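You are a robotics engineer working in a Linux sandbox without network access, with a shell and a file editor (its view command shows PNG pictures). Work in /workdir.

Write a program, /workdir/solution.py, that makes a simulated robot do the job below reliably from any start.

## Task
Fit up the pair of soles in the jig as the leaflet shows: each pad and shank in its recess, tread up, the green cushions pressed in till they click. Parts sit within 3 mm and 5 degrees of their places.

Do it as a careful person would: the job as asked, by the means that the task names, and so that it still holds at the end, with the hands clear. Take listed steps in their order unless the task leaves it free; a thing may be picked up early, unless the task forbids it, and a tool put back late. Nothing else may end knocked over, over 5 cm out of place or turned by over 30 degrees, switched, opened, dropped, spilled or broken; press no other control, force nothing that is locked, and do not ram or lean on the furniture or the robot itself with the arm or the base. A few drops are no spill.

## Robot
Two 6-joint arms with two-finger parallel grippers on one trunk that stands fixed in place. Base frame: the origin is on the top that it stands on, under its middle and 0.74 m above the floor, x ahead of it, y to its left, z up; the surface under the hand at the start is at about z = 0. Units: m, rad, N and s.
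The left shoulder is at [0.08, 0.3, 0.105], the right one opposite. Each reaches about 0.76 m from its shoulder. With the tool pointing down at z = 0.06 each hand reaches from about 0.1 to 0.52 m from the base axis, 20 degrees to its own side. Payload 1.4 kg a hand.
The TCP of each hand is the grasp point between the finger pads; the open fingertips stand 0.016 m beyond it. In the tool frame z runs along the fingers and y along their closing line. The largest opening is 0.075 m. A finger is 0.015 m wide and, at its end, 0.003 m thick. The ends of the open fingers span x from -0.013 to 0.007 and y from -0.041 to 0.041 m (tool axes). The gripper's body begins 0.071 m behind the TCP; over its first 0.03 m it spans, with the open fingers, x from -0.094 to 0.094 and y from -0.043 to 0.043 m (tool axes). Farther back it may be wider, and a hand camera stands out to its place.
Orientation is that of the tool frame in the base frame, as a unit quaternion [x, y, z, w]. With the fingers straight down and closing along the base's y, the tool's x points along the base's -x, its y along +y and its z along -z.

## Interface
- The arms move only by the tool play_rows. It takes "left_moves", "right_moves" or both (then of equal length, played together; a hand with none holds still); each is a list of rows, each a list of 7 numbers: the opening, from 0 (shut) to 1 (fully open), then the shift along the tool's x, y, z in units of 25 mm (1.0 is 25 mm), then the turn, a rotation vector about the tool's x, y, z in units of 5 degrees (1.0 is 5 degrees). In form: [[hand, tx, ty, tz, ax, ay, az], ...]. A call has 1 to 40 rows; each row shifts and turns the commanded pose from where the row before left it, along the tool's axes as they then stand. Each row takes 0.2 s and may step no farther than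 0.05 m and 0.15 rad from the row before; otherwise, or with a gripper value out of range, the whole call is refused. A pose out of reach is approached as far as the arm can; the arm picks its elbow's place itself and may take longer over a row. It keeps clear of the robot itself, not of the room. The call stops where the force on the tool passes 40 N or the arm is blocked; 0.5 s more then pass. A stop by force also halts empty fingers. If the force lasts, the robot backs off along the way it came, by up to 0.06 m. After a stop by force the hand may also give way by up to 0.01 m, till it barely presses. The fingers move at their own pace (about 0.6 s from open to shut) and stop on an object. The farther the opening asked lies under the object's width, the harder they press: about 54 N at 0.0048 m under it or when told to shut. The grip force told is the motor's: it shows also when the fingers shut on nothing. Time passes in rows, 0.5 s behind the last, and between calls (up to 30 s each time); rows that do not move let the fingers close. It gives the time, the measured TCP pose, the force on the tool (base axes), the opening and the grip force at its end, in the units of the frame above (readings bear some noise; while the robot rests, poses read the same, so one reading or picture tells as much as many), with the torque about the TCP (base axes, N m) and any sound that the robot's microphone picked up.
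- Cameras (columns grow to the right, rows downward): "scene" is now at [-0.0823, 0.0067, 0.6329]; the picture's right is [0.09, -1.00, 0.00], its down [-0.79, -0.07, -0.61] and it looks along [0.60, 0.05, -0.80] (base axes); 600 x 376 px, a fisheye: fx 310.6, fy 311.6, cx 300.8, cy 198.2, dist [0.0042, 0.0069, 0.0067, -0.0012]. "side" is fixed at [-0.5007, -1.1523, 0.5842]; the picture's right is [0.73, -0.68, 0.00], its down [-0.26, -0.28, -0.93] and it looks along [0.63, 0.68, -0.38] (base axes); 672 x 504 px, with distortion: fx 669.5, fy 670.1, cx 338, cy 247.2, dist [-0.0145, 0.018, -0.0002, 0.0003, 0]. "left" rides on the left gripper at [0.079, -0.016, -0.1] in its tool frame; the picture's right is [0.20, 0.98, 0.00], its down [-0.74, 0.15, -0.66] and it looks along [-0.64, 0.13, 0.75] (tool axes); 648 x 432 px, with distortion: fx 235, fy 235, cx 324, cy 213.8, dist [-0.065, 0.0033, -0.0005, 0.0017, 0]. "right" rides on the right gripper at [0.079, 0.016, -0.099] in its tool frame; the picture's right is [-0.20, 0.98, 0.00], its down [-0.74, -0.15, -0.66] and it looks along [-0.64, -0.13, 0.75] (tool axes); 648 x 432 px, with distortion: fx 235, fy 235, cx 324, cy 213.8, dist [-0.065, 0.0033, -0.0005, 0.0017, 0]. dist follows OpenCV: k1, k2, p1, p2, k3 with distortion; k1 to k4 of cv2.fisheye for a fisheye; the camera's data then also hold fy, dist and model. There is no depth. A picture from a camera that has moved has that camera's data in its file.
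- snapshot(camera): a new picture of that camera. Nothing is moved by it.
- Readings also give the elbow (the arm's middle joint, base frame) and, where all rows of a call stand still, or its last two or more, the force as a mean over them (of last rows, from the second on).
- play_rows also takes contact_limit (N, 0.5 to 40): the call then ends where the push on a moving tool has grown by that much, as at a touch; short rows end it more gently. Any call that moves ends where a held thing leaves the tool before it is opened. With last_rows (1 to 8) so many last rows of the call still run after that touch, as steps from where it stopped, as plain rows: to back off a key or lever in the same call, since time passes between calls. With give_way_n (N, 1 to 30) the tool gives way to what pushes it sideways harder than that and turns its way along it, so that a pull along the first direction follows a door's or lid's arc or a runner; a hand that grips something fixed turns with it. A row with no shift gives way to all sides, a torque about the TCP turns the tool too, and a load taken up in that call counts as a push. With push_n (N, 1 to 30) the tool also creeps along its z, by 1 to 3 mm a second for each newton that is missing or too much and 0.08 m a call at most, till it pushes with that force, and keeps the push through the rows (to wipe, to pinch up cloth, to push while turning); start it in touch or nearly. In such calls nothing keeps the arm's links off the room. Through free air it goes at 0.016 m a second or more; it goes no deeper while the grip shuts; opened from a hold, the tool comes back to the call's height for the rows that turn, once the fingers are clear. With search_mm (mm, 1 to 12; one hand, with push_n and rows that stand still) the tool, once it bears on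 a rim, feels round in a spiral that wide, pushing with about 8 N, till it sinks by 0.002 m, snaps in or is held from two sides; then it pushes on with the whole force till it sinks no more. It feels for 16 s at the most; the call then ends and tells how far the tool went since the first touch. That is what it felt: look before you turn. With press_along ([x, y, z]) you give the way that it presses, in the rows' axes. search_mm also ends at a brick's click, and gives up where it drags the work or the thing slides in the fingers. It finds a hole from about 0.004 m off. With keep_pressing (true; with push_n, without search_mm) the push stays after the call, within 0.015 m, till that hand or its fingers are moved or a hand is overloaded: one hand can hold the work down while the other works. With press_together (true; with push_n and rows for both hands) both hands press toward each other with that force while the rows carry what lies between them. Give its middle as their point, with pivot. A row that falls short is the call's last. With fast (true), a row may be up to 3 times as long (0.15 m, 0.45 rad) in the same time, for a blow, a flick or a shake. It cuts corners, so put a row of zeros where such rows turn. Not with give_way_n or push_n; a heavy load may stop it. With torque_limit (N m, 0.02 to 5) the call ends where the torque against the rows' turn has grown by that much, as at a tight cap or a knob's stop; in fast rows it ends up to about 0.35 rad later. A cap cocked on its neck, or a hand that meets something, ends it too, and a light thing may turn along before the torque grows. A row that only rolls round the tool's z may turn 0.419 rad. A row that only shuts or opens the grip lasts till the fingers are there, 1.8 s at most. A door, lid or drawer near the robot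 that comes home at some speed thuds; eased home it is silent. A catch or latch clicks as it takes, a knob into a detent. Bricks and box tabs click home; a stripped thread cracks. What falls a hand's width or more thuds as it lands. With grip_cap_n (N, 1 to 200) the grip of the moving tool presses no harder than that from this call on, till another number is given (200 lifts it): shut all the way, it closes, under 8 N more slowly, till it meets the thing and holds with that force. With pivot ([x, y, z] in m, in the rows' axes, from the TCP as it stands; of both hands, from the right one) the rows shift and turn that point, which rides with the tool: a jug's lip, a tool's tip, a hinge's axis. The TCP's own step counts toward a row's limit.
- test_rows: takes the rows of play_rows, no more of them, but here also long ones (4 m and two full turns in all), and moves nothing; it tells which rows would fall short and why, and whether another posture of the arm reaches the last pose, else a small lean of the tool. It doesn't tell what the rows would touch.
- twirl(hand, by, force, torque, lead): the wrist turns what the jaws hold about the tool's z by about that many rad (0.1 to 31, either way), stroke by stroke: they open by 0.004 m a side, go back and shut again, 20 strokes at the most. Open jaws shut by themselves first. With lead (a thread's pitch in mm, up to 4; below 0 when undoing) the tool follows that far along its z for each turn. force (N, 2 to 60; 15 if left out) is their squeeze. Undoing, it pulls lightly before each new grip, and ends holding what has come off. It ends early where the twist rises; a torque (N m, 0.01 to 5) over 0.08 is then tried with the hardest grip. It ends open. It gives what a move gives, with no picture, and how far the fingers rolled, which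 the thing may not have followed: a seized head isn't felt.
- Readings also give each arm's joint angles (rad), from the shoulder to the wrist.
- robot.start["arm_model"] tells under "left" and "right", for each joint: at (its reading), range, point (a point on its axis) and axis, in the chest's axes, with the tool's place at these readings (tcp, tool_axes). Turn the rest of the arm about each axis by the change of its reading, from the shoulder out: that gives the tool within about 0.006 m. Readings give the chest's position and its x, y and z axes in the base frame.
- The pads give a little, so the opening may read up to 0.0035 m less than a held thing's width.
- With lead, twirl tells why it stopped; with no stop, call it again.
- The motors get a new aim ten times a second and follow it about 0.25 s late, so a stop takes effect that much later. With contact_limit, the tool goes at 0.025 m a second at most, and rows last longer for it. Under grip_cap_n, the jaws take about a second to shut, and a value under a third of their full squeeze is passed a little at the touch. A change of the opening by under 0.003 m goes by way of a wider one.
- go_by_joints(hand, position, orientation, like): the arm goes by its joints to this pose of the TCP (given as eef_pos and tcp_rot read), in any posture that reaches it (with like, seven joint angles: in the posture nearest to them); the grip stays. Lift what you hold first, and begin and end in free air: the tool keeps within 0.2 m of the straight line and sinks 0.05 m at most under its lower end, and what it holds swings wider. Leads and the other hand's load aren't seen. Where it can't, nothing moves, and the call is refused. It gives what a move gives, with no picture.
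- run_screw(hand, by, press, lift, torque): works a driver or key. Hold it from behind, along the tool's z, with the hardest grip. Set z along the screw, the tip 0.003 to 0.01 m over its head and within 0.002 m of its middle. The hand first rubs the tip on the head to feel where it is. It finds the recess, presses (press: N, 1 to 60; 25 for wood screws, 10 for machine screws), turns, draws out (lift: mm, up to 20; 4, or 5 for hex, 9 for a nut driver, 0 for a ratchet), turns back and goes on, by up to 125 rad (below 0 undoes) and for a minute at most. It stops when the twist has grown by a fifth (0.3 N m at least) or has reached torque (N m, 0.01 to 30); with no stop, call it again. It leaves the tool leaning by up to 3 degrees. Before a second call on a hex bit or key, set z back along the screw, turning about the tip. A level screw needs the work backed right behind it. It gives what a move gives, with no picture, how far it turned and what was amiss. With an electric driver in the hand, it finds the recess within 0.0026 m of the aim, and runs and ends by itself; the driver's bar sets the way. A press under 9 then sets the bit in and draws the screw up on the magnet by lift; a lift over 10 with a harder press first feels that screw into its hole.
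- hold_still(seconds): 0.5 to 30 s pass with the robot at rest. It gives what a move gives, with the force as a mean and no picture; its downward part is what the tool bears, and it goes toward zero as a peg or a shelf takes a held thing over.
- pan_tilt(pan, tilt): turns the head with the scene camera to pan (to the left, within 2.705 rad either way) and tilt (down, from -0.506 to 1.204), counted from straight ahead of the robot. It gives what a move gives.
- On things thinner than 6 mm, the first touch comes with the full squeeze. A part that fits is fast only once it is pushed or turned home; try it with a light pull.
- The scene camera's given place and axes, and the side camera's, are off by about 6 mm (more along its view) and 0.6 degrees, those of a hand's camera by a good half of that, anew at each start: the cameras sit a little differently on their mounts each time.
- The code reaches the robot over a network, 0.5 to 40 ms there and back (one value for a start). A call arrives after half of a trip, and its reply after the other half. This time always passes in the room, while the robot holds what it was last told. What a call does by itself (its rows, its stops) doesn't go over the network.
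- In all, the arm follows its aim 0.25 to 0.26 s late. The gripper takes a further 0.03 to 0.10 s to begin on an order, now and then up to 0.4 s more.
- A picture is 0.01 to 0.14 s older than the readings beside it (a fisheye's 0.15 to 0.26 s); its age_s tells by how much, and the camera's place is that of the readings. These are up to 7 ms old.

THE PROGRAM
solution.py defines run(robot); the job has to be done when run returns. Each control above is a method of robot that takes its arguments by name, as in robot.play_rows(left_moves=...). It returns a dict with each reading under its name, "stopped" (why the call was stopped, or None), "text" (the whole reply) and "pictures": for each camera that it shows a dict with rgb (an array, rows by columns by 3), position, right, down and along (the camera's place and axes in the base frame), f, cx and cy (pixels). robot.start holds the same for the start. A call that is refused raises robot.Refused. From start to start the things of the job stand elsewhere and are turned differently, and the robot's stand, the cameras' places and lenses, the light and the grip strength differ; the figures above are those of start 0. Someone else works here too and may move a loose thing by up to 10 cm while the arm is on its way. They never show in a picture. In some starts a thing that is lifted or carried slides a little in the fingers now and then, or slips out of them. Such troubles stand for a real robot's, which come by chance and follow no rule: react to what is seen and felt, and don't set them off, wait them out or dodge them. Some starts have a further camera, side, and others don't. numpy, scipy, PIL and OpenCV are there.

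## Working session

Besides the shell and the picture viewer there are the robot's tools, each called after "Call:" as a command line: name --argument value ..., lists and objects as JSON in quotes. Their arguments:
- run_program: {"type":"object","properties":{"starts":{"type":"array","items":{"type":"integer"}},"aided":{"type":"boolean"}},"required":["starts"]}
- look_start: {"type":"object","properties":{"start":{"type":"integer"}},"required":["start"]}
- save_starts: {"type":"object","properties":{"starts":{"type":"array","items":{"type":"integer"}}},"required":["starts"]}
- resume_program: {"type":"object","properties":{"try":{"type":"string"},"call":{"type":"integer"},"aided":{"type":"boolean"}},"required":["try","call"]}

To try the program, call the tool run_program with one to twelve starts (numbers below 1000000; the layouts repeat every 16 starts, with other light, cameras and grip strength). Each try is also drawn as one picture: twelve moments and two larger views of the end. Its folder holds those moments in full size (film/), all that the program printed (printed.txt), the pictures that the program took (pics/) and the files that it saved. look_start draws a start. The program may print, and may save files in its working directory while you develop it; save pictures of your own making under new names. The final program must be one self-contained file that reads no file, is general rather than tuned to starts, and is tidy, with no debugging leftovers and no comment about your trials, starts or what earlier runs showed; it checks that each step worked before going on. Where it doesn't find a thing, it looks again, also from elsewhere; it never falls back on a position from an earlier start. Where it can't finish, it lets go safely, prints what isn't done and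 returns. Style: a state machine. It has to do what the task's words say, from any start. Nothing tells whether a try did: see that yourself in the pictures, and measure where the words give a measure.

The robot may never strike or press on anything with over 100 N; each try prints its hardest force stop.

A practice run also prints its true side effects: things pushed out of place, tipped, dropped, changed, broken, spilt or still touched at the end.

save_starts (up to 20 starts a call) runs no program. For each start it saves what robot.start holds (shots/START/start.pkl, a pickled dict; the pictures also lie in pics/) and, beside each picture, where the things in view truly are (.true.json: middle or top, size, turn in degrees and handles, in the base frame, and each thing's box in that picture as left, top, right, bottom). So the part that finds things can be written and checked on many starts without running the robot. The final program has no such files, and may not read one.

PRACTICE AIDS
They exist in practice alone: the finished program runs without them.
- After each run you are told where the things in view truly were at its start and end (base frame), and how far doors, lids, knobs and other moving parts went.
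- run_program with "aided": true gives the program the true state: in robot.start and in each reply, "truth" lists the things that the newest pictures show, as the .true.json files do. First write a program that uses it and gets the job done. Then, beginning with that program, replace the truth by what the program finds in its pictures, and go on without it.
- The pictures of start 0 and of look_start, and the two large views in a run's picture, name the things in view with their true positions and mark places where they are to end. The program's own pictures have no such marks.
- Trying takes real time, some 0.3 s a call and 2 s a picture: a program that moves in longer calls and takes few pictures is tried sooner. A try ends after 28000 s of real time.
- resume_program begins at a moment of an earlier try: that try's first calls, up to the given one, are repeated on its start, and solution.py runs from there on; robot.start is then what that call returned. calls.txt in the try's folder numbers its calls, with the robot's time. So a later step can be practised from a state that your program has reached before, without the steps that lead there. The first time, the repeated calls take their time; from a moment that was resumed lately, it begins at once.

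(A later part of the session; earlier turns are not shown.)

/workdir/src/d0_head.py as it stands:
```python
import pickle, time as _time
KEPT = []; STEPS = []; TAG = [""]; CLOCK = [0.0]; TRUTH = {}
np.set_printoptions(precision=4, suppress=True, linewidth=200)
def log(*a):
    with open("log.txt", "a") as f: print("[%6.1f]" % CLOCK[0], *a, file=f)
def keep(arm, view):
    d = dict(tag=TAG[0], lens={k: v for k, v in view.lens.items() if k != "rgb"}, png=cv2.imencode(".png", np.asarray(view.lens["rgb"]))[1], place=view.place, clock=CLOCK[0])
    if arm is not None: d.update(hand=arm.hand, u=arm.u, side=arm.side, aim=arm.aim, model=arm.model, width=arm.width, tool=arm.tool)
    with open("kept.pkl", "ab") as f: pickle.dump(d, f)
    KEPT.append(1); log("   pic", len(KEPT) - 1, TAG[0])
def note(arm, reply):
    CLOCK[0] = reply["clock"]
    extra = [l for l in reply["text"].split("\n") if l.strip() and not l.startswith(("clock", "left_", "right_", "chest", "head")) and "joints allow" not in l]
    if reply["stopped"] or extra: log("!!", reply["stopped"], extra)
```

View /workdir/v/a.png

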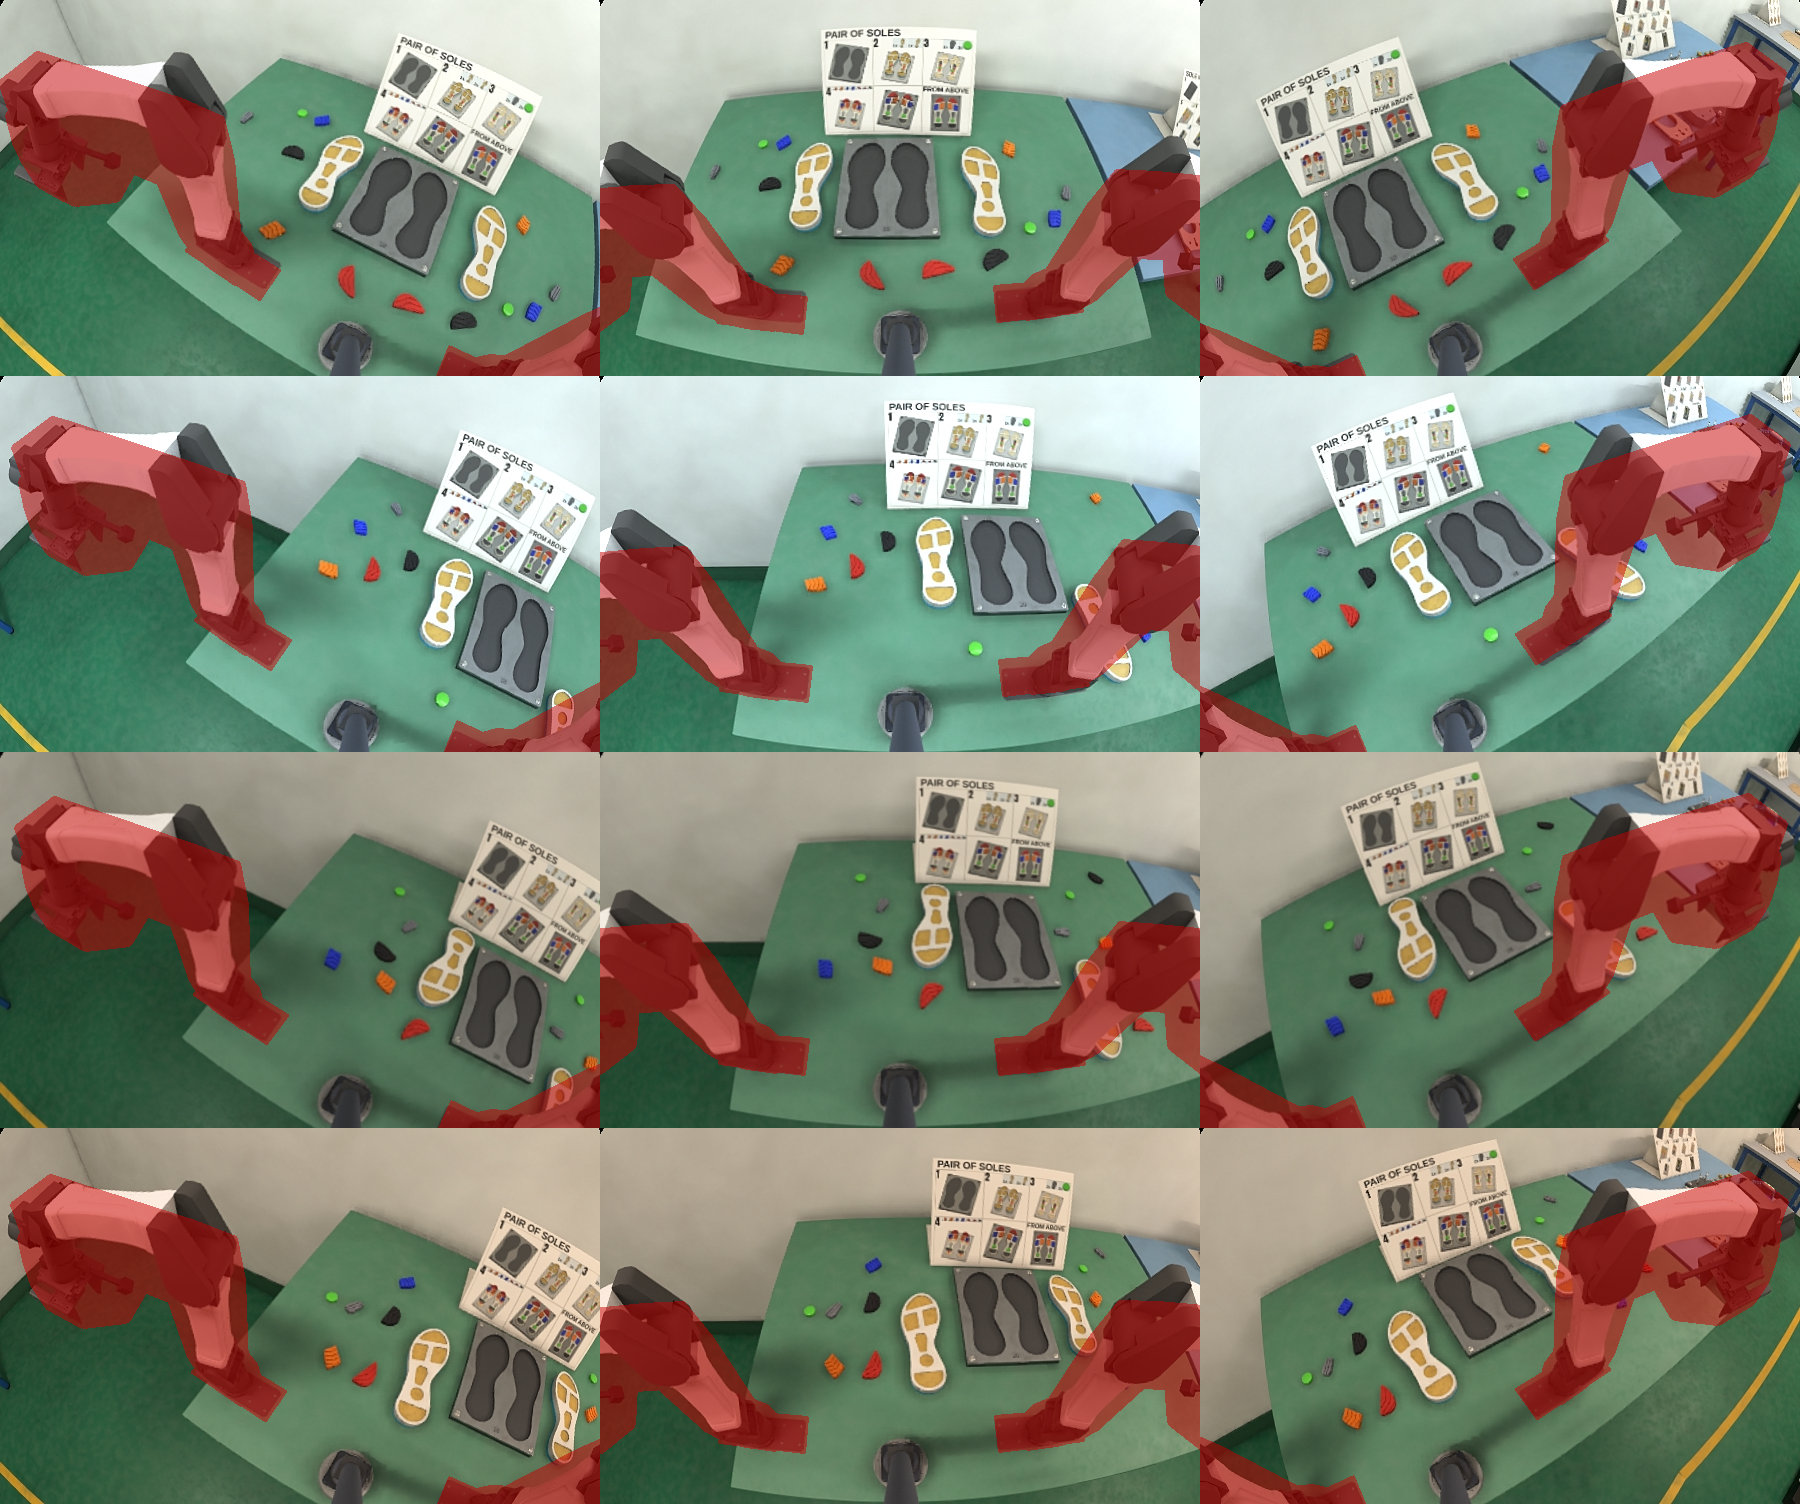

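```bash
cd /workdir; ls; ls runs | tail; cat build.sh; wc -l src/*; cat src/p1_geo.py
```

```text
build.sh
dev
pics
runs
shots
solution.py
src
start0
v
002_start0
003_start0
004_start0
005_start1
005_start12
005_start4
005_start6
#!/bin/bash
# usage: build.sh [tail files...]   |   build.sh final
cd /workdir/src
if [ "$1" = final ]; then cat p[0-9]*.py | grep -v '#DEV' > ../solution.py
else cat p[0-9]*.py d0_head.py "$@" > ../solution.py; fi
python -c "compile(open('/workdir/solution.py').read(),'s','exec')" && wc -l ../solution.py
   14 src/d0_head.py
   30 src/e1.py
  311 src/p1_geo.py
  296 src/p2_see.py
  417 src/p3_arm.py
  147 src/p4_plan.py
  198 src/p5_job.py
 1413 total
"""Fits up a pair of soles in their jig: midsoles, then shanks and cushions, then pads.

The head camera surveys the table. Each arm is then calibrated on the jig with its hand camera. Every item goes
through the states FIND, PLAN, PICK, PLACE and CHECK, and is fetched or set down on the way where one grip
cannot take it to its place. Units are m, rad and N; a pose is a 4 x 4 matrix in the base frame.
"""
import itertools

import cv2
import numpy as np
from scipy.interpolate import CubicSpline
from scipy.ndimage import map_coordinates
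from scipy.spatial.transform import Rotation

# ---------------------------------------------------------------------------------------------- rigid motions

UP = np.array([0.0, 0.0, 1.0])


def rx(a):
    c, s = np.cos(a), np.sin(a)
    return np.array([[1, 0, 0], [0, c, -s], [0, s, c]])


def ry(a):
    c, s = np.cos(a), np.sin(a)
    return np.array([[c, 0, s], [0, 1, 0], [-s, 0, c]])


def rz(a):
    c, s = np.cos(a), np.sin(a)
    return np.array([[c, -s, 0], [s, c, 0], [0, 0, 1]])


def rotvec(R):
    return Rotation.from_matrix(R).as_rotvec()


def rotmat(v):
    return cv2.Rodrigues(np.asarray(v, float))[0]


def pose(R, p):
    T = np.eye(4)
    T[:3, :3], T[:3, 3] = R, p
    return T


def flat(x, y, z=0.0, yaw=0.0):
    return pose(rz(yaw), [x, y, z])


def inv(T):
    return pose(T[:3, :3].T, -T[:3, :3].T @ T[:3, 3])


def apply(T, X):
    return X @ T[:3, :3].T + T[:3, 3]


def step(v):
    """The pose of a shift v[:3] and a turn v[3:]."""
    return pose(rotmat(v[3:]), v[:3])


def gap(A, B):
    """The shift and turn that lead from pose A to pose B, in A's axes."""
    D = inv(A) @ B
    return np.r_[D[:3, 3], rotvec(D[:3, :3])]


def raised(T, dz):
    return flat(0, 0, dz) @ T


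def heading(T):
    return np.arctan2(T[1, 0] - T[0, 1], T[0, 0] + T[1, 1])


def wrap(a):
    return (a + np.pi) % (2 * np.pi) - np.pi


def norm(v):
    return np.linalg.norm(v, axis=-1)


def at_height(P, z):
    return np.column_stack([P, np.broadcast_to(z, len(P))])


def jacobian(f, n, eps=1e-5):
    """The value of f at the zero vector of length n, and its derivative there."""
    f0 = f(np.zeros(n))
    return f0, np.column_stack([(f(eps * e) - f0) / eps for e in np.eye(n)])


# --------------------------------------------------------------------------------------------- the arm's links
# Joints are counted as: base yaw, shoulder, elbow, wrist pitch, wrist lean, roll.

SIDE = {"left": 1.0, "right": -1.0}
BASE = {hand: np.array([0.06, 0.3 * s, 0.105]) for hand, s in SIDE.items()}
SHOULDER_OUT, UPPER_ARM, FOREARM, ELBOW_STRAIGHT, WRIST = 0.02, 0.264, 0.25225, 0.2401, 0.074
HUB = np.array([-0.044, 0.0, -0.1663])
DOWN = np.diag([-1.0, 1.0, -1.0])
JOINT_MIN = np.array([-2.4, -1.45, 0.50, -1.49, -1.45, -2.0])
JOINT_MAX = np.array([2.4, 2.0, 3.0, 1.49, 1.45, 2.0])
TIP, FULL_OPENING = 0.016, 0.075
CAMERA_MOUNT = {hand: pose(Rotation.from_matrix([[0.2026 * s, -0.7388, -0.6428], [0.9793, 0.1529 * s, 0.133 * s],
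                                                 [0, -0.6565, 0.7544]]).as_matrix(), [0.0793, -0.0163 * s, -0.1001])
                for hand, s in SIDE.items()}
# Cross-sections of a finger in the tool's frame: z, the range of x, and the range of y beyond half the opening.
FINGER = np.array([[15.4, -4.5, 5.6, 0.2, 2.6], [8.2, -11.7, 6.4, 0.1, 3.4], [-12.8, -29.7, 6.4, 0.9, 7.1],
                   [-32.3, -47.7, 6.4, 2.2, 15.5], [-60.6, -47, 9, 2, 25.1], [-74, -47, 12, 2, 28]]) / 1000


def links(hand, u):
    """Shoulder, elbow, wrist and hub points, the wrist's axes and the tool's pose at joint angles u."""
    turned = rz(u[0])
    out = turned[:, 0]
    shoulder = BASE[hand] + SHOULDER_OUT * out
    elbow = shoulder + UPPER_ARM * (np.sin(u[1]) * out + np.cos(u[1]) * UP)
    slope = u[1] + u[2] - ELBOW_STRAIGHT
    wrist = elbow + FOREARM * (np.sin(slope) * out + np.cos(slope) * UP)
    axes = turned @ ry(u[1] + u[2] + u[3] - np.pi)
    hub = wrist - WRIST * axes[:, 2]
    R = axes @ rx(u[4]) @ DOWN @ rz(u[5])
    return shoulder, elbow, wrist, hub, axes, pose(R, hub - R @ HUB)


def forward(hand, u):
    return links(hand, u)[-1]


def inverse(hand, T):
    """Joint angles for a tool pose, whatever their limits; None beyond the arm's length."""
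    R = T[:3, :3]
    hub = apply(T, HUB) - BASE[hand]
    yaw = np.arctan2(hub[1], hub[0])
    z = rz(-yaw) @ R[:, 2]
    lean, pitch = np.arcsin(np.clip(z[1], -1, 1)), np.arctan2(z[0], -z[2])
    r = np.hypot(hub[0], hub[1]) - SHOULDER_OUT - WRIST * np.sin(pitch)
    h = hub[2] + WRIST * np.cos(pitch)
    c = (r * r + h * h - UPPER_ARM ** 2 - FOREARM ** 2) / (2 * UPPER_ARM * FOREARM)
    if abs(c) > 1:
        return None
    bend = np.arccos(c)
    shoulder = np.arctan2(r, h) - np.arctan2(FOREARM * np.sin(bend), UPPER_ARM + FOREARM * np.cos(bend))
    elbow = bend + ELBOW_STRAIGHT
    rest = (rz(yaw) @ ry(-pitch) @ rx(lean) @ DOWN).T @ R
    return np.array([yaw, shoulder, elbow, np.pi - pitch - shoulder - elbow, lean, np.arctan2(rest[1, 0], rest[0, 0])])


def within_limits(u):
    return u is not None and bool(np.all(u >= JOINT_MIN) and np.all(u <= JOINT_MAX))


def gravity_torques(hand, u):
    shoulder, elbow, wrist, hub, axes, T = links(hand, u)
    centres = np.array([(shoulder + elbow) / 2, (elbow + wrist) / 2, wrist, hub, hub + T[:3, :3] @ [0.005, 0, 0.06]])
    weights = 9.8 * np.array([1.4, 1.0, 0.4, 0.4, 0.7])
    across = axes[:, 1]

    def about(point, axis, first):
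        lever = weights[first:] @ (centres[first:] - point)
        return lever[0] * axis[1] - lever[1] * axis[0]

    return np.array([0, about(shoulder, across, 0), about(elbow, across, 1), about(wrist, across, 3),
                     about(hub, axes[:, 0], 4), 0])


def finger_corners(width, side):
    """The corners of one finger's cross-sections in the tool's frame."""
    return np.array([[[x, side * (width / 2 + y), z] for x in (x0, x1) for y in (y0, y1)]
                     for z, x0, x1, y0, y1 in FINGER])


# ------------------------------------------------------------------------------------------ the things' shapes
# Outlines of the left midsole and its recesses as x, y pairs in 0.1 mm, y toward the toe; the right one is mirrored.

MIDSOLE_OUTLINE = [
    -95, 1310, -219, 1279, -320, 1200, -394, 1093, -442, 973, -468, 847, -478, 718, -472, 588, -452, 460,
    -408, 338, -355, 220, -306, 101, -255, -19, -217, -142, -212, -271, -240, -397, -275, -522, -312, -646,
    -343, -772, -357, -900, -348, -1029, -298, -1148, -207, -1239, -90, -1294, 38, -1310, 164, -1285, 276, -1222,
    360, -1123, 400, -1001, 402, -872, 387, -743, 371, -614, 365, -485, 360, -356, 356, -226, 370, -98, 401, 28,
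    428, 155, 453, 282, 474, 409, 474, 539, 456, 667, 424, 792, 377, 913, 315, 1026, 236, 1129, 142, 1218, 31, 1284]
RECESS_OUTLINES = {
    "shank": [139, 113, 116, 116, 16, 116, -4, 114, -20, 109, -32, 100, -41, 86, -76, 3, -79, -17, -77, -35, -28, -331,
              -24, -345, -17, -358, -8, -367, 5, -373, 32, -376, 100, -376, 120, -374, 131, -370, 141, -363, 149, -353,
              154, -339, 206, -38, 207, -16, 206, -4, 201, 13, 170, 87, 156, 104],
    "cushion": np.column_stack([24 + 156 * np.cos(np.arange(48) * np.pi / 24),
                                -600 + 156 * np.sin(np.arange(48) * np.pi / 24)]),
    "toe pad": [-365, 1012, -368, 990, -362, 971, -347, 958, -322, 948, 283, 803, 301, 802, 315, 806, 328, 817, 334, 830,
                336, 845, 333, 862, 317, 899, 289, 952, 245, 1022, 217, 1059, 182, 1099, 131, 1150, 65, 1199, 14, 1226,
                -40, 1245, -60, 1249, -85, 1251, -132, 1247, -154, 1242, -180, 1232, -221, 1209, -263, 1173, -303, 1126,
                -338, 1071],
    "inner pad": [-392, 834, -399, 828, -407, 818, -411, 806, -414, 789, -418, 707, -415, 629, -408, 552, -396, 483,
                  -383, 440, -363, 387, -354, 375, -345, 367, -309, 355, -120, 309, -97, 308, -81, 313, -71, 321,
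                  -64, 333, -59, 365, -59, 715, -61, 740, -68, 756, -82, 769, -103, 777, -324, 832, -365, 840, -380, 839],
    "outer pad": [93, 718, 82, 709, 74, 696, 71, 681, 69, 657, 69, 311, 70, 294, 75, 280, 82, 270, 91, 262, 124, 250,
                  324, 203, 343, 202, 360, 207, 374, 220, 385, 248, 408, 368, 417, 450, 417, 480, 413, 545, 404, 614,
                  396, 640, 388, 650, 381, 657, 358, 666, 129, 721, 110, 723],
    "heel pad": [342, -912, 337, -898, 326, -885, 313, -878, 296, -875, -256, -874, -268, -877, -279, -883, -289, -893,
                 -295, -905, -298, -927, -296, -984, -284, -1043, -272, -1073, -259, -1098, -243, -1123, -222, -1148,
                 -179, -1186, -152, -1204, -121, -1220, -96, -1230, -55, -1242, -26, -1248, 12, -1251, 69, -1248,
                 104, -1242, 142, -1230, 192, -1208, 238, -1177, 262, -1155, 278, -1137, 297, -1113, 313, -1085,
                 332, -1036, 342, -977, 344, -932]}
# Grips on the left sole's items: a point on the closing line and that line's direction, in the sole's frame.
GRIPS = {"midsole": [(0.007, -0.020, 0.0)],
         "shank": [(0.0064, -0.013, np.pi / 2), (0.0064, -0.007, 0.0)],
         "cushion": [(0.0024, -0.060, k * np.pi / 6) for k in range(6)],
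         "toe pad": [(-0.0035, 0.105, np.radians(76.5))],
         "inner pad": [(-0.0235, 0.057, np.radians(76.5)), (-0.0235, 0.059, 0.0)],
         "outer pad": [(0.024, 0.0465, 0.0), (0.024, 0.0465, np.radians(76.5))],
         "heel pad": [(0.0023, -0.106, np.pi / 2)]}
COLOUR = {"shank": "grey", "cushion": "lime", "toe pad": "red", "inner pad": "orange", "outer pad": "blue",
          "heel pad": "black"}
# A part's side as heights in mm, each with how far it stands out there beyond the outline.
PROFILES = {"shank": [(0, 0.6), (7.5, 0.6), (9.7, 0)], "cushion": [(0, 0.4), (7.5, 0.4), (9.7, -1.5)],
            "toe pad": [(0, 0), (8.5, 0), (10.7, -1)], "inner pad": [(0, 0.1), (8.5, 0.1), (10.7, -1.2)],
            "outer pad": [(0, 0.3), (8, 0.3), (10.7, -0.8)], "heel pad": [(0, -0.1), (8, -0.1), (10.7, -1.2)]}
HANDED = ("midsole", "toe pad", "inner pad", "outer pad")
PARTS = tuple(RECESS_OUTLINES)
JIG_HALF, JIG_TOP, POCKET_X, POCKET_FLOOR, POCKET_PLAY = np.array([0.119, 0.149]), 0.018, 0.0555, 0.010, 0.0009
MIDSOLE_HEIGHT, RECESS_DEPTH, RECESS_PLAY = 0.024, 0.004, 0.0006
LEAFLET_HALF, LEAFLET_LEAN = 0.21, 0.3


class Outline:
    """A closed curve as evenly spaced points with outward normals."""

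    def __init__(self, corners, spacing, smooth=False):
        if cv2.contourArea(np.float32(corners * 1000), True) < 0:
            corners = corners[::-1]
        loop = np.vstack([corners, corners[:1]])
        along = np.r_[0, np.cumsum(norm(np.diff(loop, axis=0)))]
        t = np.linspace(0, along[-1], int(along[-1] / spacing), endpoint=False)
        if smooth:
            self.points = CubicSpline(along, loop, bc_type="periodic")(t)
        else:
            self.points = np.column_stack([np.interp(t, along, loop[:, k]) for k in (0, 1)])
        tangent = np.roll(self.points, -1, 0) - np.roll(self.points, 1, 0)
        self.normals = tangent[:, ::-1] * [1, -1] / norm(tangent)[:, None]

    def grown(self, by):
        return self.points + self.normals * np.reshape(by, (-1, 1))


class Shape:
    """An item of the left (mirror 1) or right (mirror -1) sole. Its frame lies in the middle of its underside."""

    def __init__(self, kind, mirror):
        self.kind, self.mirror = kind, mirror
        self.name = ("left " if mirror > 0 else "right ") + kind
        sole = kind == "midsole"
        corners = np.reshape(MIDSOLE_OUTLINE if sole else RECESS_OUTLINES[kind], (-1, 2)) * [mirror, 1] / 1e4
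        middle = np.zeros(2) if sole else (corners.min(0) + corners.max(0)) / 2
        self.outline = Outline(corners - middle, 0.003 if sole else 0.0015, sole)
        if sole:
            self.height = MIDSOLE_HEIGHT
            self.seat = flat(mirror * POCKET_X, 0, POCKET_FLOOR)
            self.recess = self.outline.grown(POCKET_PLAY)
        else:
            self.height = 0.011 if kind.endswith("pad") else 0.010
            self.seat = flat(*middle, MIDSOLE_HEIGHT - RECESS_DEPTH)
            self.recess = self.outline.points
            self.outline.points = self.outline.grown(-RECESS_PLAY)
        self.radius = norm(self.outline.points).max()
        self.grips = [self.centred(np.array([x * mirror, y]) - middle, a * mirror) for x, y, a in GRIPS[kind]]

    def centred(self, point, angle):
        """The middle, direction and width of the grip along the line through a point."""
        line = np.array([np.cos(angle), np.sin(angle)])
        offsets = self.outline.points - point
        along = (offsets @ line)[np.abs(offsets @ [-line[1], line[0]]) < 0.004]
        return point + line * (along.max() + along.min()) / 2, angle, along.max() - along.min()

    def silhouette(self, eye):
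        """The points that bound the item as seen from a place in its frame, and their outward normals."""
        rim = self.outline
        levels = np.array(PROFILES[self.kind]) / 1000
        away = np.sum((rim.points - eye[:2]) * rim.normals, 1) / eye[2]
        z, grow = levels[np.argmax(away[:, None] * levels[:, 0] + levels[:, 1], 1)].T
        return at_height(rim.grown(grow), z), at_height(rim.normals, 0)

    def hull(self):
        points = self.outline.points[::6]
        return np.vstack([at_height(points, 0), at_height(points, self.height)])


SHAPES = {(kind, mirror): Shape(kind, mirror) for kind in ("midsole",) + PARTS for mirror in (1, -1)}


def pocket_edges():
    """The rims of the jig's pockets, with normals that lead from bright to dark."""
    soles = [SHAPES["midsole", mirror] for mirror in (1, -1)]
    return (np.vstack([at_height(s.recess + s.seat[:2, 3], JIG_TOP) for s in soles]),
            np.vstack([at_height(-s.outline.normals, 0) for s in soles]))


def midsole_edges(mirror, recesses=PARTS):
    """The rims on a midsole's top, with normals that lead from bright to dark."""
    rim = SHAPES["midsole", mirror].outline
    points, normals = [rim.points], [rim.normals]
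    for kind in recesses:
        shape = SHAPES[kind, mirror]
        points.append(shape.recess[::2] + shape.seat[:2, 3])
        normals.append(-shape.outline.normals[::2])
    return at_height(np.vstack(points), MIDSOLE_HEIGHT), at_height(np.vstack(normals), 0)
```

```bash
cd /workdir; cat src/p2_see.py
```

```text
# ---------------------------------------------------------------------------------------------------- pictures
# Colours as log(R/G), log(B/G) and a range of log brightness, in a picture balanced on the table's green.

PALETTE = {"table": (-0.38, -0.25, -0.9, 0.6), "black": (0, 0, -9, -0.75), "grey": (0, 0, -0.65, 0.1),
           "white": (0, 0, 0.25, 9), "yellow": (0.2, -0.62, -0.3, 9), "blue": (-0.2, 1.0, -9, 9),
           "orange": (0.62, -1.1, -9, 9), "red": (1.2, -0.2, -9, 9), "lime": (-0.65, -1.0, -9, 9)}
TABLE_RGB = 125 * np.exp([-0.38, 0, -0.25])
DARK = ("black", "grey")


def sample(image, uv):
    return map_coordinates(image, [uv[..., 1], uv[..., 0]], order=1, mode="nearest")


class View:
    """A picture, the place of its camera, and a mask of the pixels that show something in the way."""

    def __init__(self, picture, place=None):
        self.lens = picture
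        if place is None:
            axes = np.column_stack([picture["right"], picture["down"], picture["along"]])
            place = pose(Rotation.from_matrix(axes).as_matrix(), picture["position"])
        self.place = place
        rgb = cv2.GaussianBlur(np.asarray(picture["rgb"], np.float32), (0, 0), 0.6) + 4
        chroma = np.log(rgb[..., [0, 2]] / rgb[..., 1:2])
        green = (np.abs(chroma - PALETTE["table"][:2]).max(-1) < 0.15) & (rgb[..., 1] > 55)
        self.rgb = rgb * np.float32(TABLE_RGB / np.median(rgb[green], 0)) if green.mean() > 0.02 else rgb
        self.red, self.blue = (np.log(self.rgb[..., k] / self.rgb[..., 1]) for k in (0, 2))
        self.bright = np.log(self.rgb[..., 1] / TABLE_RGB[1])
        self.hidden = np.zeros(self.bright.shape, np.uint8)
        self.distances = {}

    def pixels(self, X):
        """Where points in the camera's frame show in the picture."""
        z = np.maximum(X[..., 2], 1e-4)
        x, y, k = X[..., 0] / z, X[..., 1] / z, self.lens["dist"]
        r2 = x * x + y * y
        if self.lens["model"] == "fisheye":
            r = np.sqrt(r2) + 1e-12
            t = np.arctan(r)
            scale = t * np.polyval([k[3], k[2], k[1], k[0], 1], t * t) / r
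            x, y = x * scale, y * scale
        else:
            r2 = np.minimum(r2, 6.0)
            scale = 1 + r2 * (k[0] + r2 * (k[1] + r2 * k[4]))
            x, y = (x * scale + 2 * k[2] * x * y + k[3] * (r2 + 2 * x * x),
                    y * scale + 2 * k[3] * x * y + k[2] * (r2 + 2 * y * y))
        uv = np.stack([self.lens["f"] * x + self.lens["cx"], self.lens["fy"] * y + self.lens["cy"]], -1) - 0.5
        return np.where(X[..., 2:] > 0.01, np.clip(uv, -3000, 3000), -3000.0)

    def project(self, X):
        return self.pixels(apply(inv(self.place), X))

    def shows(self, uv):
        rows, columns = self.hidden.shape
        u, v = np.clip(uv[..., 0], 0, columns - 1), np.clip(uv[..., 1], 0, rows - 1)
        inside = (u > 3) & (u < columns - 4) & (v > 3) & (v < rows - 4)
        return inside & (self.hidden[np.int32(v + 0.5), np.int32(u + 0.5)] == 0)

    def hide(self, X, margin):
        """Masks the convex hull of points in the room, with a margin in pixels."""
        X = apply(inv(self.place), X.reshape(-1, 3))
        X = X[X[:, 2] > 0.012]
        if len(X) > 2:
            hull = cv2.convexHull(np.int32(self.pixels(X) + 0.5))
            cv2.fillConvexPoly(self.hidden, hull, 1)
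            cv2.polylines(self.hidden, [hull], True, 1, int(2 * margin))

    def hide_hand(self, tool, width, margin):
        for side in (-1, 1):
            corners = apply(tool, finger_corners(width, side))
            for k in range(len(corners) - 1):
                self.hide(corners[k:k + 2], margin)
        for y in np.arange(-0.07, 0.06, 0.02):
            body = itertools.product((-0.03, 0.014), (y, y + 0.02), (-0.061, -0.15))
            self.hide(apply(tool, np.array(list(body))), margin + 3)

    def colour_distance(self, names):
        for name in set(names) - set(self.distances):
            red, blue, low, high = PALETTE[name]
            if name == "table":
                near = np.float32((np.hypot(self.red - red, self.blue - blue) < 0.25) & (self.bright > -0.5))
                weight = cv2.blur(near, (41, 41)) + 0.02
                red, blue = ((cv2.blur(near * plane, (41, 41)) + 0.02 * usual) / weight
                             for plane, usual in ((self.red, red), (self.blue, blue)))
            shade = 0.6 * (self.bright - np.clip(self.bright, low, high))
            self.distances[name] = np.sqrt((self.red - red) ** 2 + (self.blue - blue) ** 2 + shade ** 2)
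        return np.min([self.distances[name] for name in names], 0)

    def likeness(self, names, rivals=None):
        """For each pixel, from -1 to 1: how much nearer its colour is to the named ones than to their rivals."""
        own = self.colour_distance(names)
        other = self.colour_distance([name for name in rivals or PALETTE if name not in names])
        return np.float32((other - own) / (other + own + 1e-6))

    def part_field(self, kind, rivals=("table",)):
        """A picture that is 1 on a kind of part and -1 on what it lies on."""
        if COLOUR[kind] in DARK:
            field = np.maximum(self.likeness(DARK, rivals), np.float32(-0.8 - self.bright))
        else:
            field = self.likeness([COLOUR[kind]], rivals)
        return cv2.GaussianBlur(sharpened(field), (0, 0), 0.6)

    def from_above(self, field, grid):
        """A field of this picture on a grid of points in the room; 0 where the picture does not show them."""
        uv = self.project(grid)
        values = cv2.remap(field, np.float32(uv[..., 0]), np.float32(uv[..., 1]), cv2.INTER_LINEAR)
        return np.where(self.shows(uv), values, 0).astype(np.float32)

    def edges(self, field, M, reach, X, N):
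        """The steepest fall of a field along the normals N of points X, on a thing at M in the camera's frame."""
        uv = self.pixels(apply(M, X))
        tangent = self.pixels(apply(M, X + 1e-4 * np.cross(UP, N))) - uv
        normal = tangent[:, ::-1] * [1, -1] / (norm(tangent)[:, None] + 1e-12)
        normal *= np.sign(np.sum(normal * (self.pixels(apply(M, X + 1e-4 * N)) - uv), 1))[:, None]
        offsets = np.arange(-reach - 1.5, reach + 1.51, 0.5)
        profile = sample(field, uv[:, None] + offsets[None, :, None] * normal[:, None])
        fall = profile[:, :-4] - profile[:, 4:]
        k, i = np.argmax(fall[:, 1:-1], 1) + 1, np.arange(len(X))
        before, peak, after = fall[i, k - 1], fall[i, k], fall[i, k + 1]
        shift = offsets[k + 2] + 0.25 * (before - after) / np.minimum(before - 2 * peak + after, -1e-6)
        is_peak = (peak >= before) & (peak >= after)
        found = uv + np.where(is_peak, shift, 0)[:, None] * normal
        return found, normal, np.where(is_peak, peak, 0), self.shows(uv) & self.shows(found)


class Fit:
    """The pose of a thing whose edges were matched in a view, moving it only in the ways that `freedom` allows."""

    def __init__(self, view, field, T, edges, reaches, freedom, contrast):
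        freedom = np.asarray(freedom, float)
        free = np.eye(6)[freedom > 0]
        M, moved = inv(view.place) @ T, np.zeros(len(free))
        self.support, self.seen, self.information = 0.0, 0.0, np.zeros((6, 6))
        for reach in reaches:
            X, N = edges(inv(M)[:3, 3]) if callable(edges) else edges
            found, normal, strength, shown = view.edges(field, M, reach, X, N)
            used = shown & (strength > contrast)
            self.seen = shown.mean()
            if used.sum() < 12:
                self.support = 0.0
                break
            X, found, normal = X[used], found[used], normal[used]
            for _ in range(2):
                miss, J = jacobian(lambda v: np.sum((view.pixels(apply(M @ step(v @ free), X)) - found) * normal, 1),
                                   len(free))
                weight = 1 / (1 + (miss / max(0.5, reach / 4)) ** 2)
                H, prior = J.T @ (J * weight[:, None]), np.diag(freedom[freedom > 0] ** -2.0)
                change = -np.linalg.solve(H + prior, J.T @ (weight * miss) + prior @ moved)
                M, moved = M @ step(change @ free), moved + change
            self.support = np.sum(1 / (1 + (miss + J @ change) ** 2)) / shown.sum()
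            self.information = free.T @ H @ free
        self.pose = view.place @ M


ON_PLANE = (0.05, 0.05, 0, 0, 0, 1.0)
IN_SPACE = (0.02, 0.02, 0.02, 0.1, 0.1, 0.1)


class Grid:
    """Evenly spaced points over a rectangle of the table; rows run along x and columns along y."""

    def __init__(self, low, high, spacing):
        self.low, self.spacing = np.array(low, float), spacing
        self.xy = np.stack(np.meshgrid(*(np.arange(a, b, spacing) for a, b in zip(low, high)), indexing="ij"), -1)

    def at(self, z):
        return np.dstack([self.xy, np.full(self.xy.shape[:2], z)])

    def stencil(self, layers, radius, yaw):
        """A template of filled outlines, each with its value, turned by yaw; its weights sum to 1."""
        half = int(radius / self.spacing) + 1
        image = np.zeros((2 * half + 1,) * 2, np.float32)
        for points, value in layers:
            corners = (points @ rz(yaw)[:2, :2].T)[:, ::-1] / self.spacing + half
            cv2.fillPoly(image, [np.int32(corners * 16)], value, shift=4)
        return image / np.abs(image).sum()

    def match(self, fields, layers, radius, yaws):
        """The best score and pose of templates on fields seen from above."""
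        best = (-1.0, None)
        for yaw in yaws:
            score = sum(cv2.filter2D(field, -1, self.stencil(layer, radius, yaw), borderType=cv2.BORDER_CONSTANT)
                        for field, layer in zip(fields, layers)) / len(fields)
            k = np.unravel_index(np.argmax(score), score.shape)
            if score[k] > best[0]:
                best = (float(score[k]), flat(*self.xy[k], 0, yaw))
        return best


def box(half, grow=0.0):
    return np.array([[-1, -1], [1, -1], [1, 1], [-1, 1]]) * (np.asarray(half) + grow)


def sharpened(field):
    return np.clip(3 * field, -1, 1)


def spot_jig(view, grid):
    plate = view.from_above(sharpened(view.likeness(DARK)), grid.at(JIG_TOP))
    shade = view.from_above(view.bright, grid.at(JIG_TOP))
    on_plate = np.float32(plate > 0)
    mean = cv2.blur(shade * on_plate, (21, 21)) / (cv2.blur(on_plate, (21, 21)) + 1e-3)
    relief = np.clip(10 * (shade - mean), -1, 1) * on_plate
    pockets = [(SHAPES["midsole", m].recess + [m * POCKET_X, 0], -1) for m in (1, -1)]
    layers = [[(box(JIG_HALF, 0.025), -1), (box(JIG_HALF), 1)], [(box(JIG_HALF), 1)] + pockets]
    return grid.match([plate, relief], layers, 0.24, np.radians(np.arange(0, 360, 4)))


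def spot_midsole(view, mirror, z=0.0):
    """The best match for one midsole among the patches of its recesses' yellow: its score and pose."""
    pale, yellow = (sharpened(view.likeness(names)) for names in (["white", "yellow"], ["yellow"]))
    rim, height = SHAPES["midsole", mirror].outline, z + MIDSOLE_HEIGHT - 0.002
    recesses = [(SHAPES[kind, mirror].recess + SHAPES[kind, mirror].seat[:2, 3], 1) for kind in PARTS]
    layers = [[(rim.grown(0.02), -1), (rim.grown(0.008), 0), (rim.points, 1)], [(rim.points, -1)] + recesses]

    def match(middle, half, spacing, yaws):
        grid = Grid(middle - half, middle + half, spacing)
        return grid.match([view.from_above(field, grid.at(height)) for field in (pale, yellow)], layers, 0.16, yaws)

    table = Grid((0, -0.95), (0.7, 0.85), 0.004)
    patches = cv2.morphologyEx(np.uint8(view.from_above(yellow, table.at(height)) > 0), cv2.MORPH_OPEN, np.ones((3, 3)))
    count, labels, stats, _ = cv2.connectedComponentsWithStats(cv2.dilate(patches, np.ones((7, 7))))
    best = (0.0, np.eye(4))
    for k in 1 + np.argsort(-stats[1:, 4])[:4]:
        if stats[k, 4] * table.spacing ** 2 > 0.005:
            _, T = match(table.xy[labels == k].mean(0), 0.22, 0.006, np.radians(np.arange(0, 360, 6)))
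            found = match(T[:2, 3], 0.17, 0.003, heading(T) + np.radians(np.arange(-4, 5, 1)))
            best = max(best, found, key=lambda pair: pair[0])
    return best[0], raised(best[1], z)


def spot_parts(view, grid, z=0.005):
    """Patches of a part's colour and size that lie on the table's green, as (kind, x and y) pairs."""
    points = grid.at(z)
    table = view.from_above(view.likeness(["table"]), points)
    shade = view.from_above(view.bright, points)
    spots = []
    for kind in ("cushion", "toe pad", "inner pad", "outer pad", "shank"):
        field = view.likeness(DARK if kind == "shank" else [COLOUR[kind]])
        mask = cv2.morphologyEx(np.uint8(view.from_above(field, points) > 0), cv2.MORPH_OPEN, np.ones((3, 3)))
        count, labels, stats, _ = cv2.connectedComponentsWithStats(mask)
        for k in range(1, count):
            if not 3e-4 < stats[k, 4] * grid.spacing ** 2 < 5e-3 or max(stats[k, 2:4]) * grid.spacing > 0.11:
                continue
            patch = np.uint8(labels == k)
            near, far = (cv2.dilate(patch, np.ones((2 * int(d / grid.spacing) + 1,) * 2)) for d in (0.008, 0.02))
            ring = table[far > near]
            if np.sum(ring > 0) > 0.55 * np.sum(ring != 0) > 0.15 * len(ring):
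                around = np.median(shade[(far > near) & (table > 0)])
                black = kind == "shank" and np.percentile(shade[patch > 0], 70) - around < -0.55
                spots.append(("heel pad" if black else kind, grid.xy[patch > 0].mean(0)))
    return spots


def spot_leaflet(view, jig):
    """The pose of the middle of the leaflet's front foot, with y leading away from the jig; None if not seen."""
    grid = Grid((-0.45, JIG_HALF[1] + 0.012), (0.45, JIG_HALF[1] + 0.16), 0.003)
    paper = view.from_above(view.likeness(DARK + ("white",)), apply(jig, grid.at(0.0))) > 0
    paper = cv2.morphologyEx(np.uint8(paper), cv2.MORPH_CLOSE, np.ones((7, 7)))
    paper = cv2.morphologyEx(paper, cv2.MORPH_OPEN, np.ones((25, 13)))
    count, labels, stats, _ = cv2.connectedComponentsWithStats(paper)
    if count < 2:
        return None
    sheet = labels == 1 + np.argmax(stats[1:, 4])
    rows = np.flatnonzero(sheet.any(1))
    foot = grid.xy[rows, np.argmax(sheet[rows], 1)]
    foot = foot[foot[:, 1] < np.percentile(foot[:, 1], 50) + 0.025]
    if np.ptp(foot[:, 0]) < LEAFLET_HALF:
        return None
    slope, offset = np.polyfit(foot[:, 0], foot[:, 1], 1)
    middle = (foot[:, 0].min() + foot[:, 0].max()) / 2
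    return jig @ flat(middle, offset + slope * middle, 0, np.arctan(slope))


def fit_midsole(view, mirror, T, reaches, freedom, recesses=PARTS):
    return Fit(view, view.rgb.min(-1), T, midsole_edges(mirror, recesses), reaches, freedom, 10)


def fit_part(view, shape, T, reaches, freedom, rivals=("table",)):
    return Fit(view, view.part_field(shape.kind, rivals), T, shape.silhouette, reaches, freedom, 0.3)


def identify_part(view, kind, xy, z=0.0):
    """The best fitting shape and fit for a patch, over all turns and both mirror images."""
    field = view.part_field(kind)
    shapes = [SHAPES[kind, mirror] for mirror in ((1, -1) if kind in HANDED else (1,))]
    yaws = [0.0] if kind == "cushion" else np.radians(np.arange(0, 360, 24))
    reach = max(3, int(0.006 * view.lens["f"] / norm(view.place[:3, 3] - [*xy, z])))
    fits = [(shape, Fit(view, field, flat(*xy, z, yaw), shape.silhouette, (reach, reach, 3), ON_PLANE, 0.3))
            for shape in shapes for yaw in yaws]
    fits.sort(key=lambda pair: -pair[1].support)
    fits = [(shape, Fit(view, field, fit.pose, shape.silhouette, (3, 2), ON_PLANE, 0.3)) for shape, fit in fits[:6]]
    return max(fits, key=lambda pair: pair[1].support)
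```

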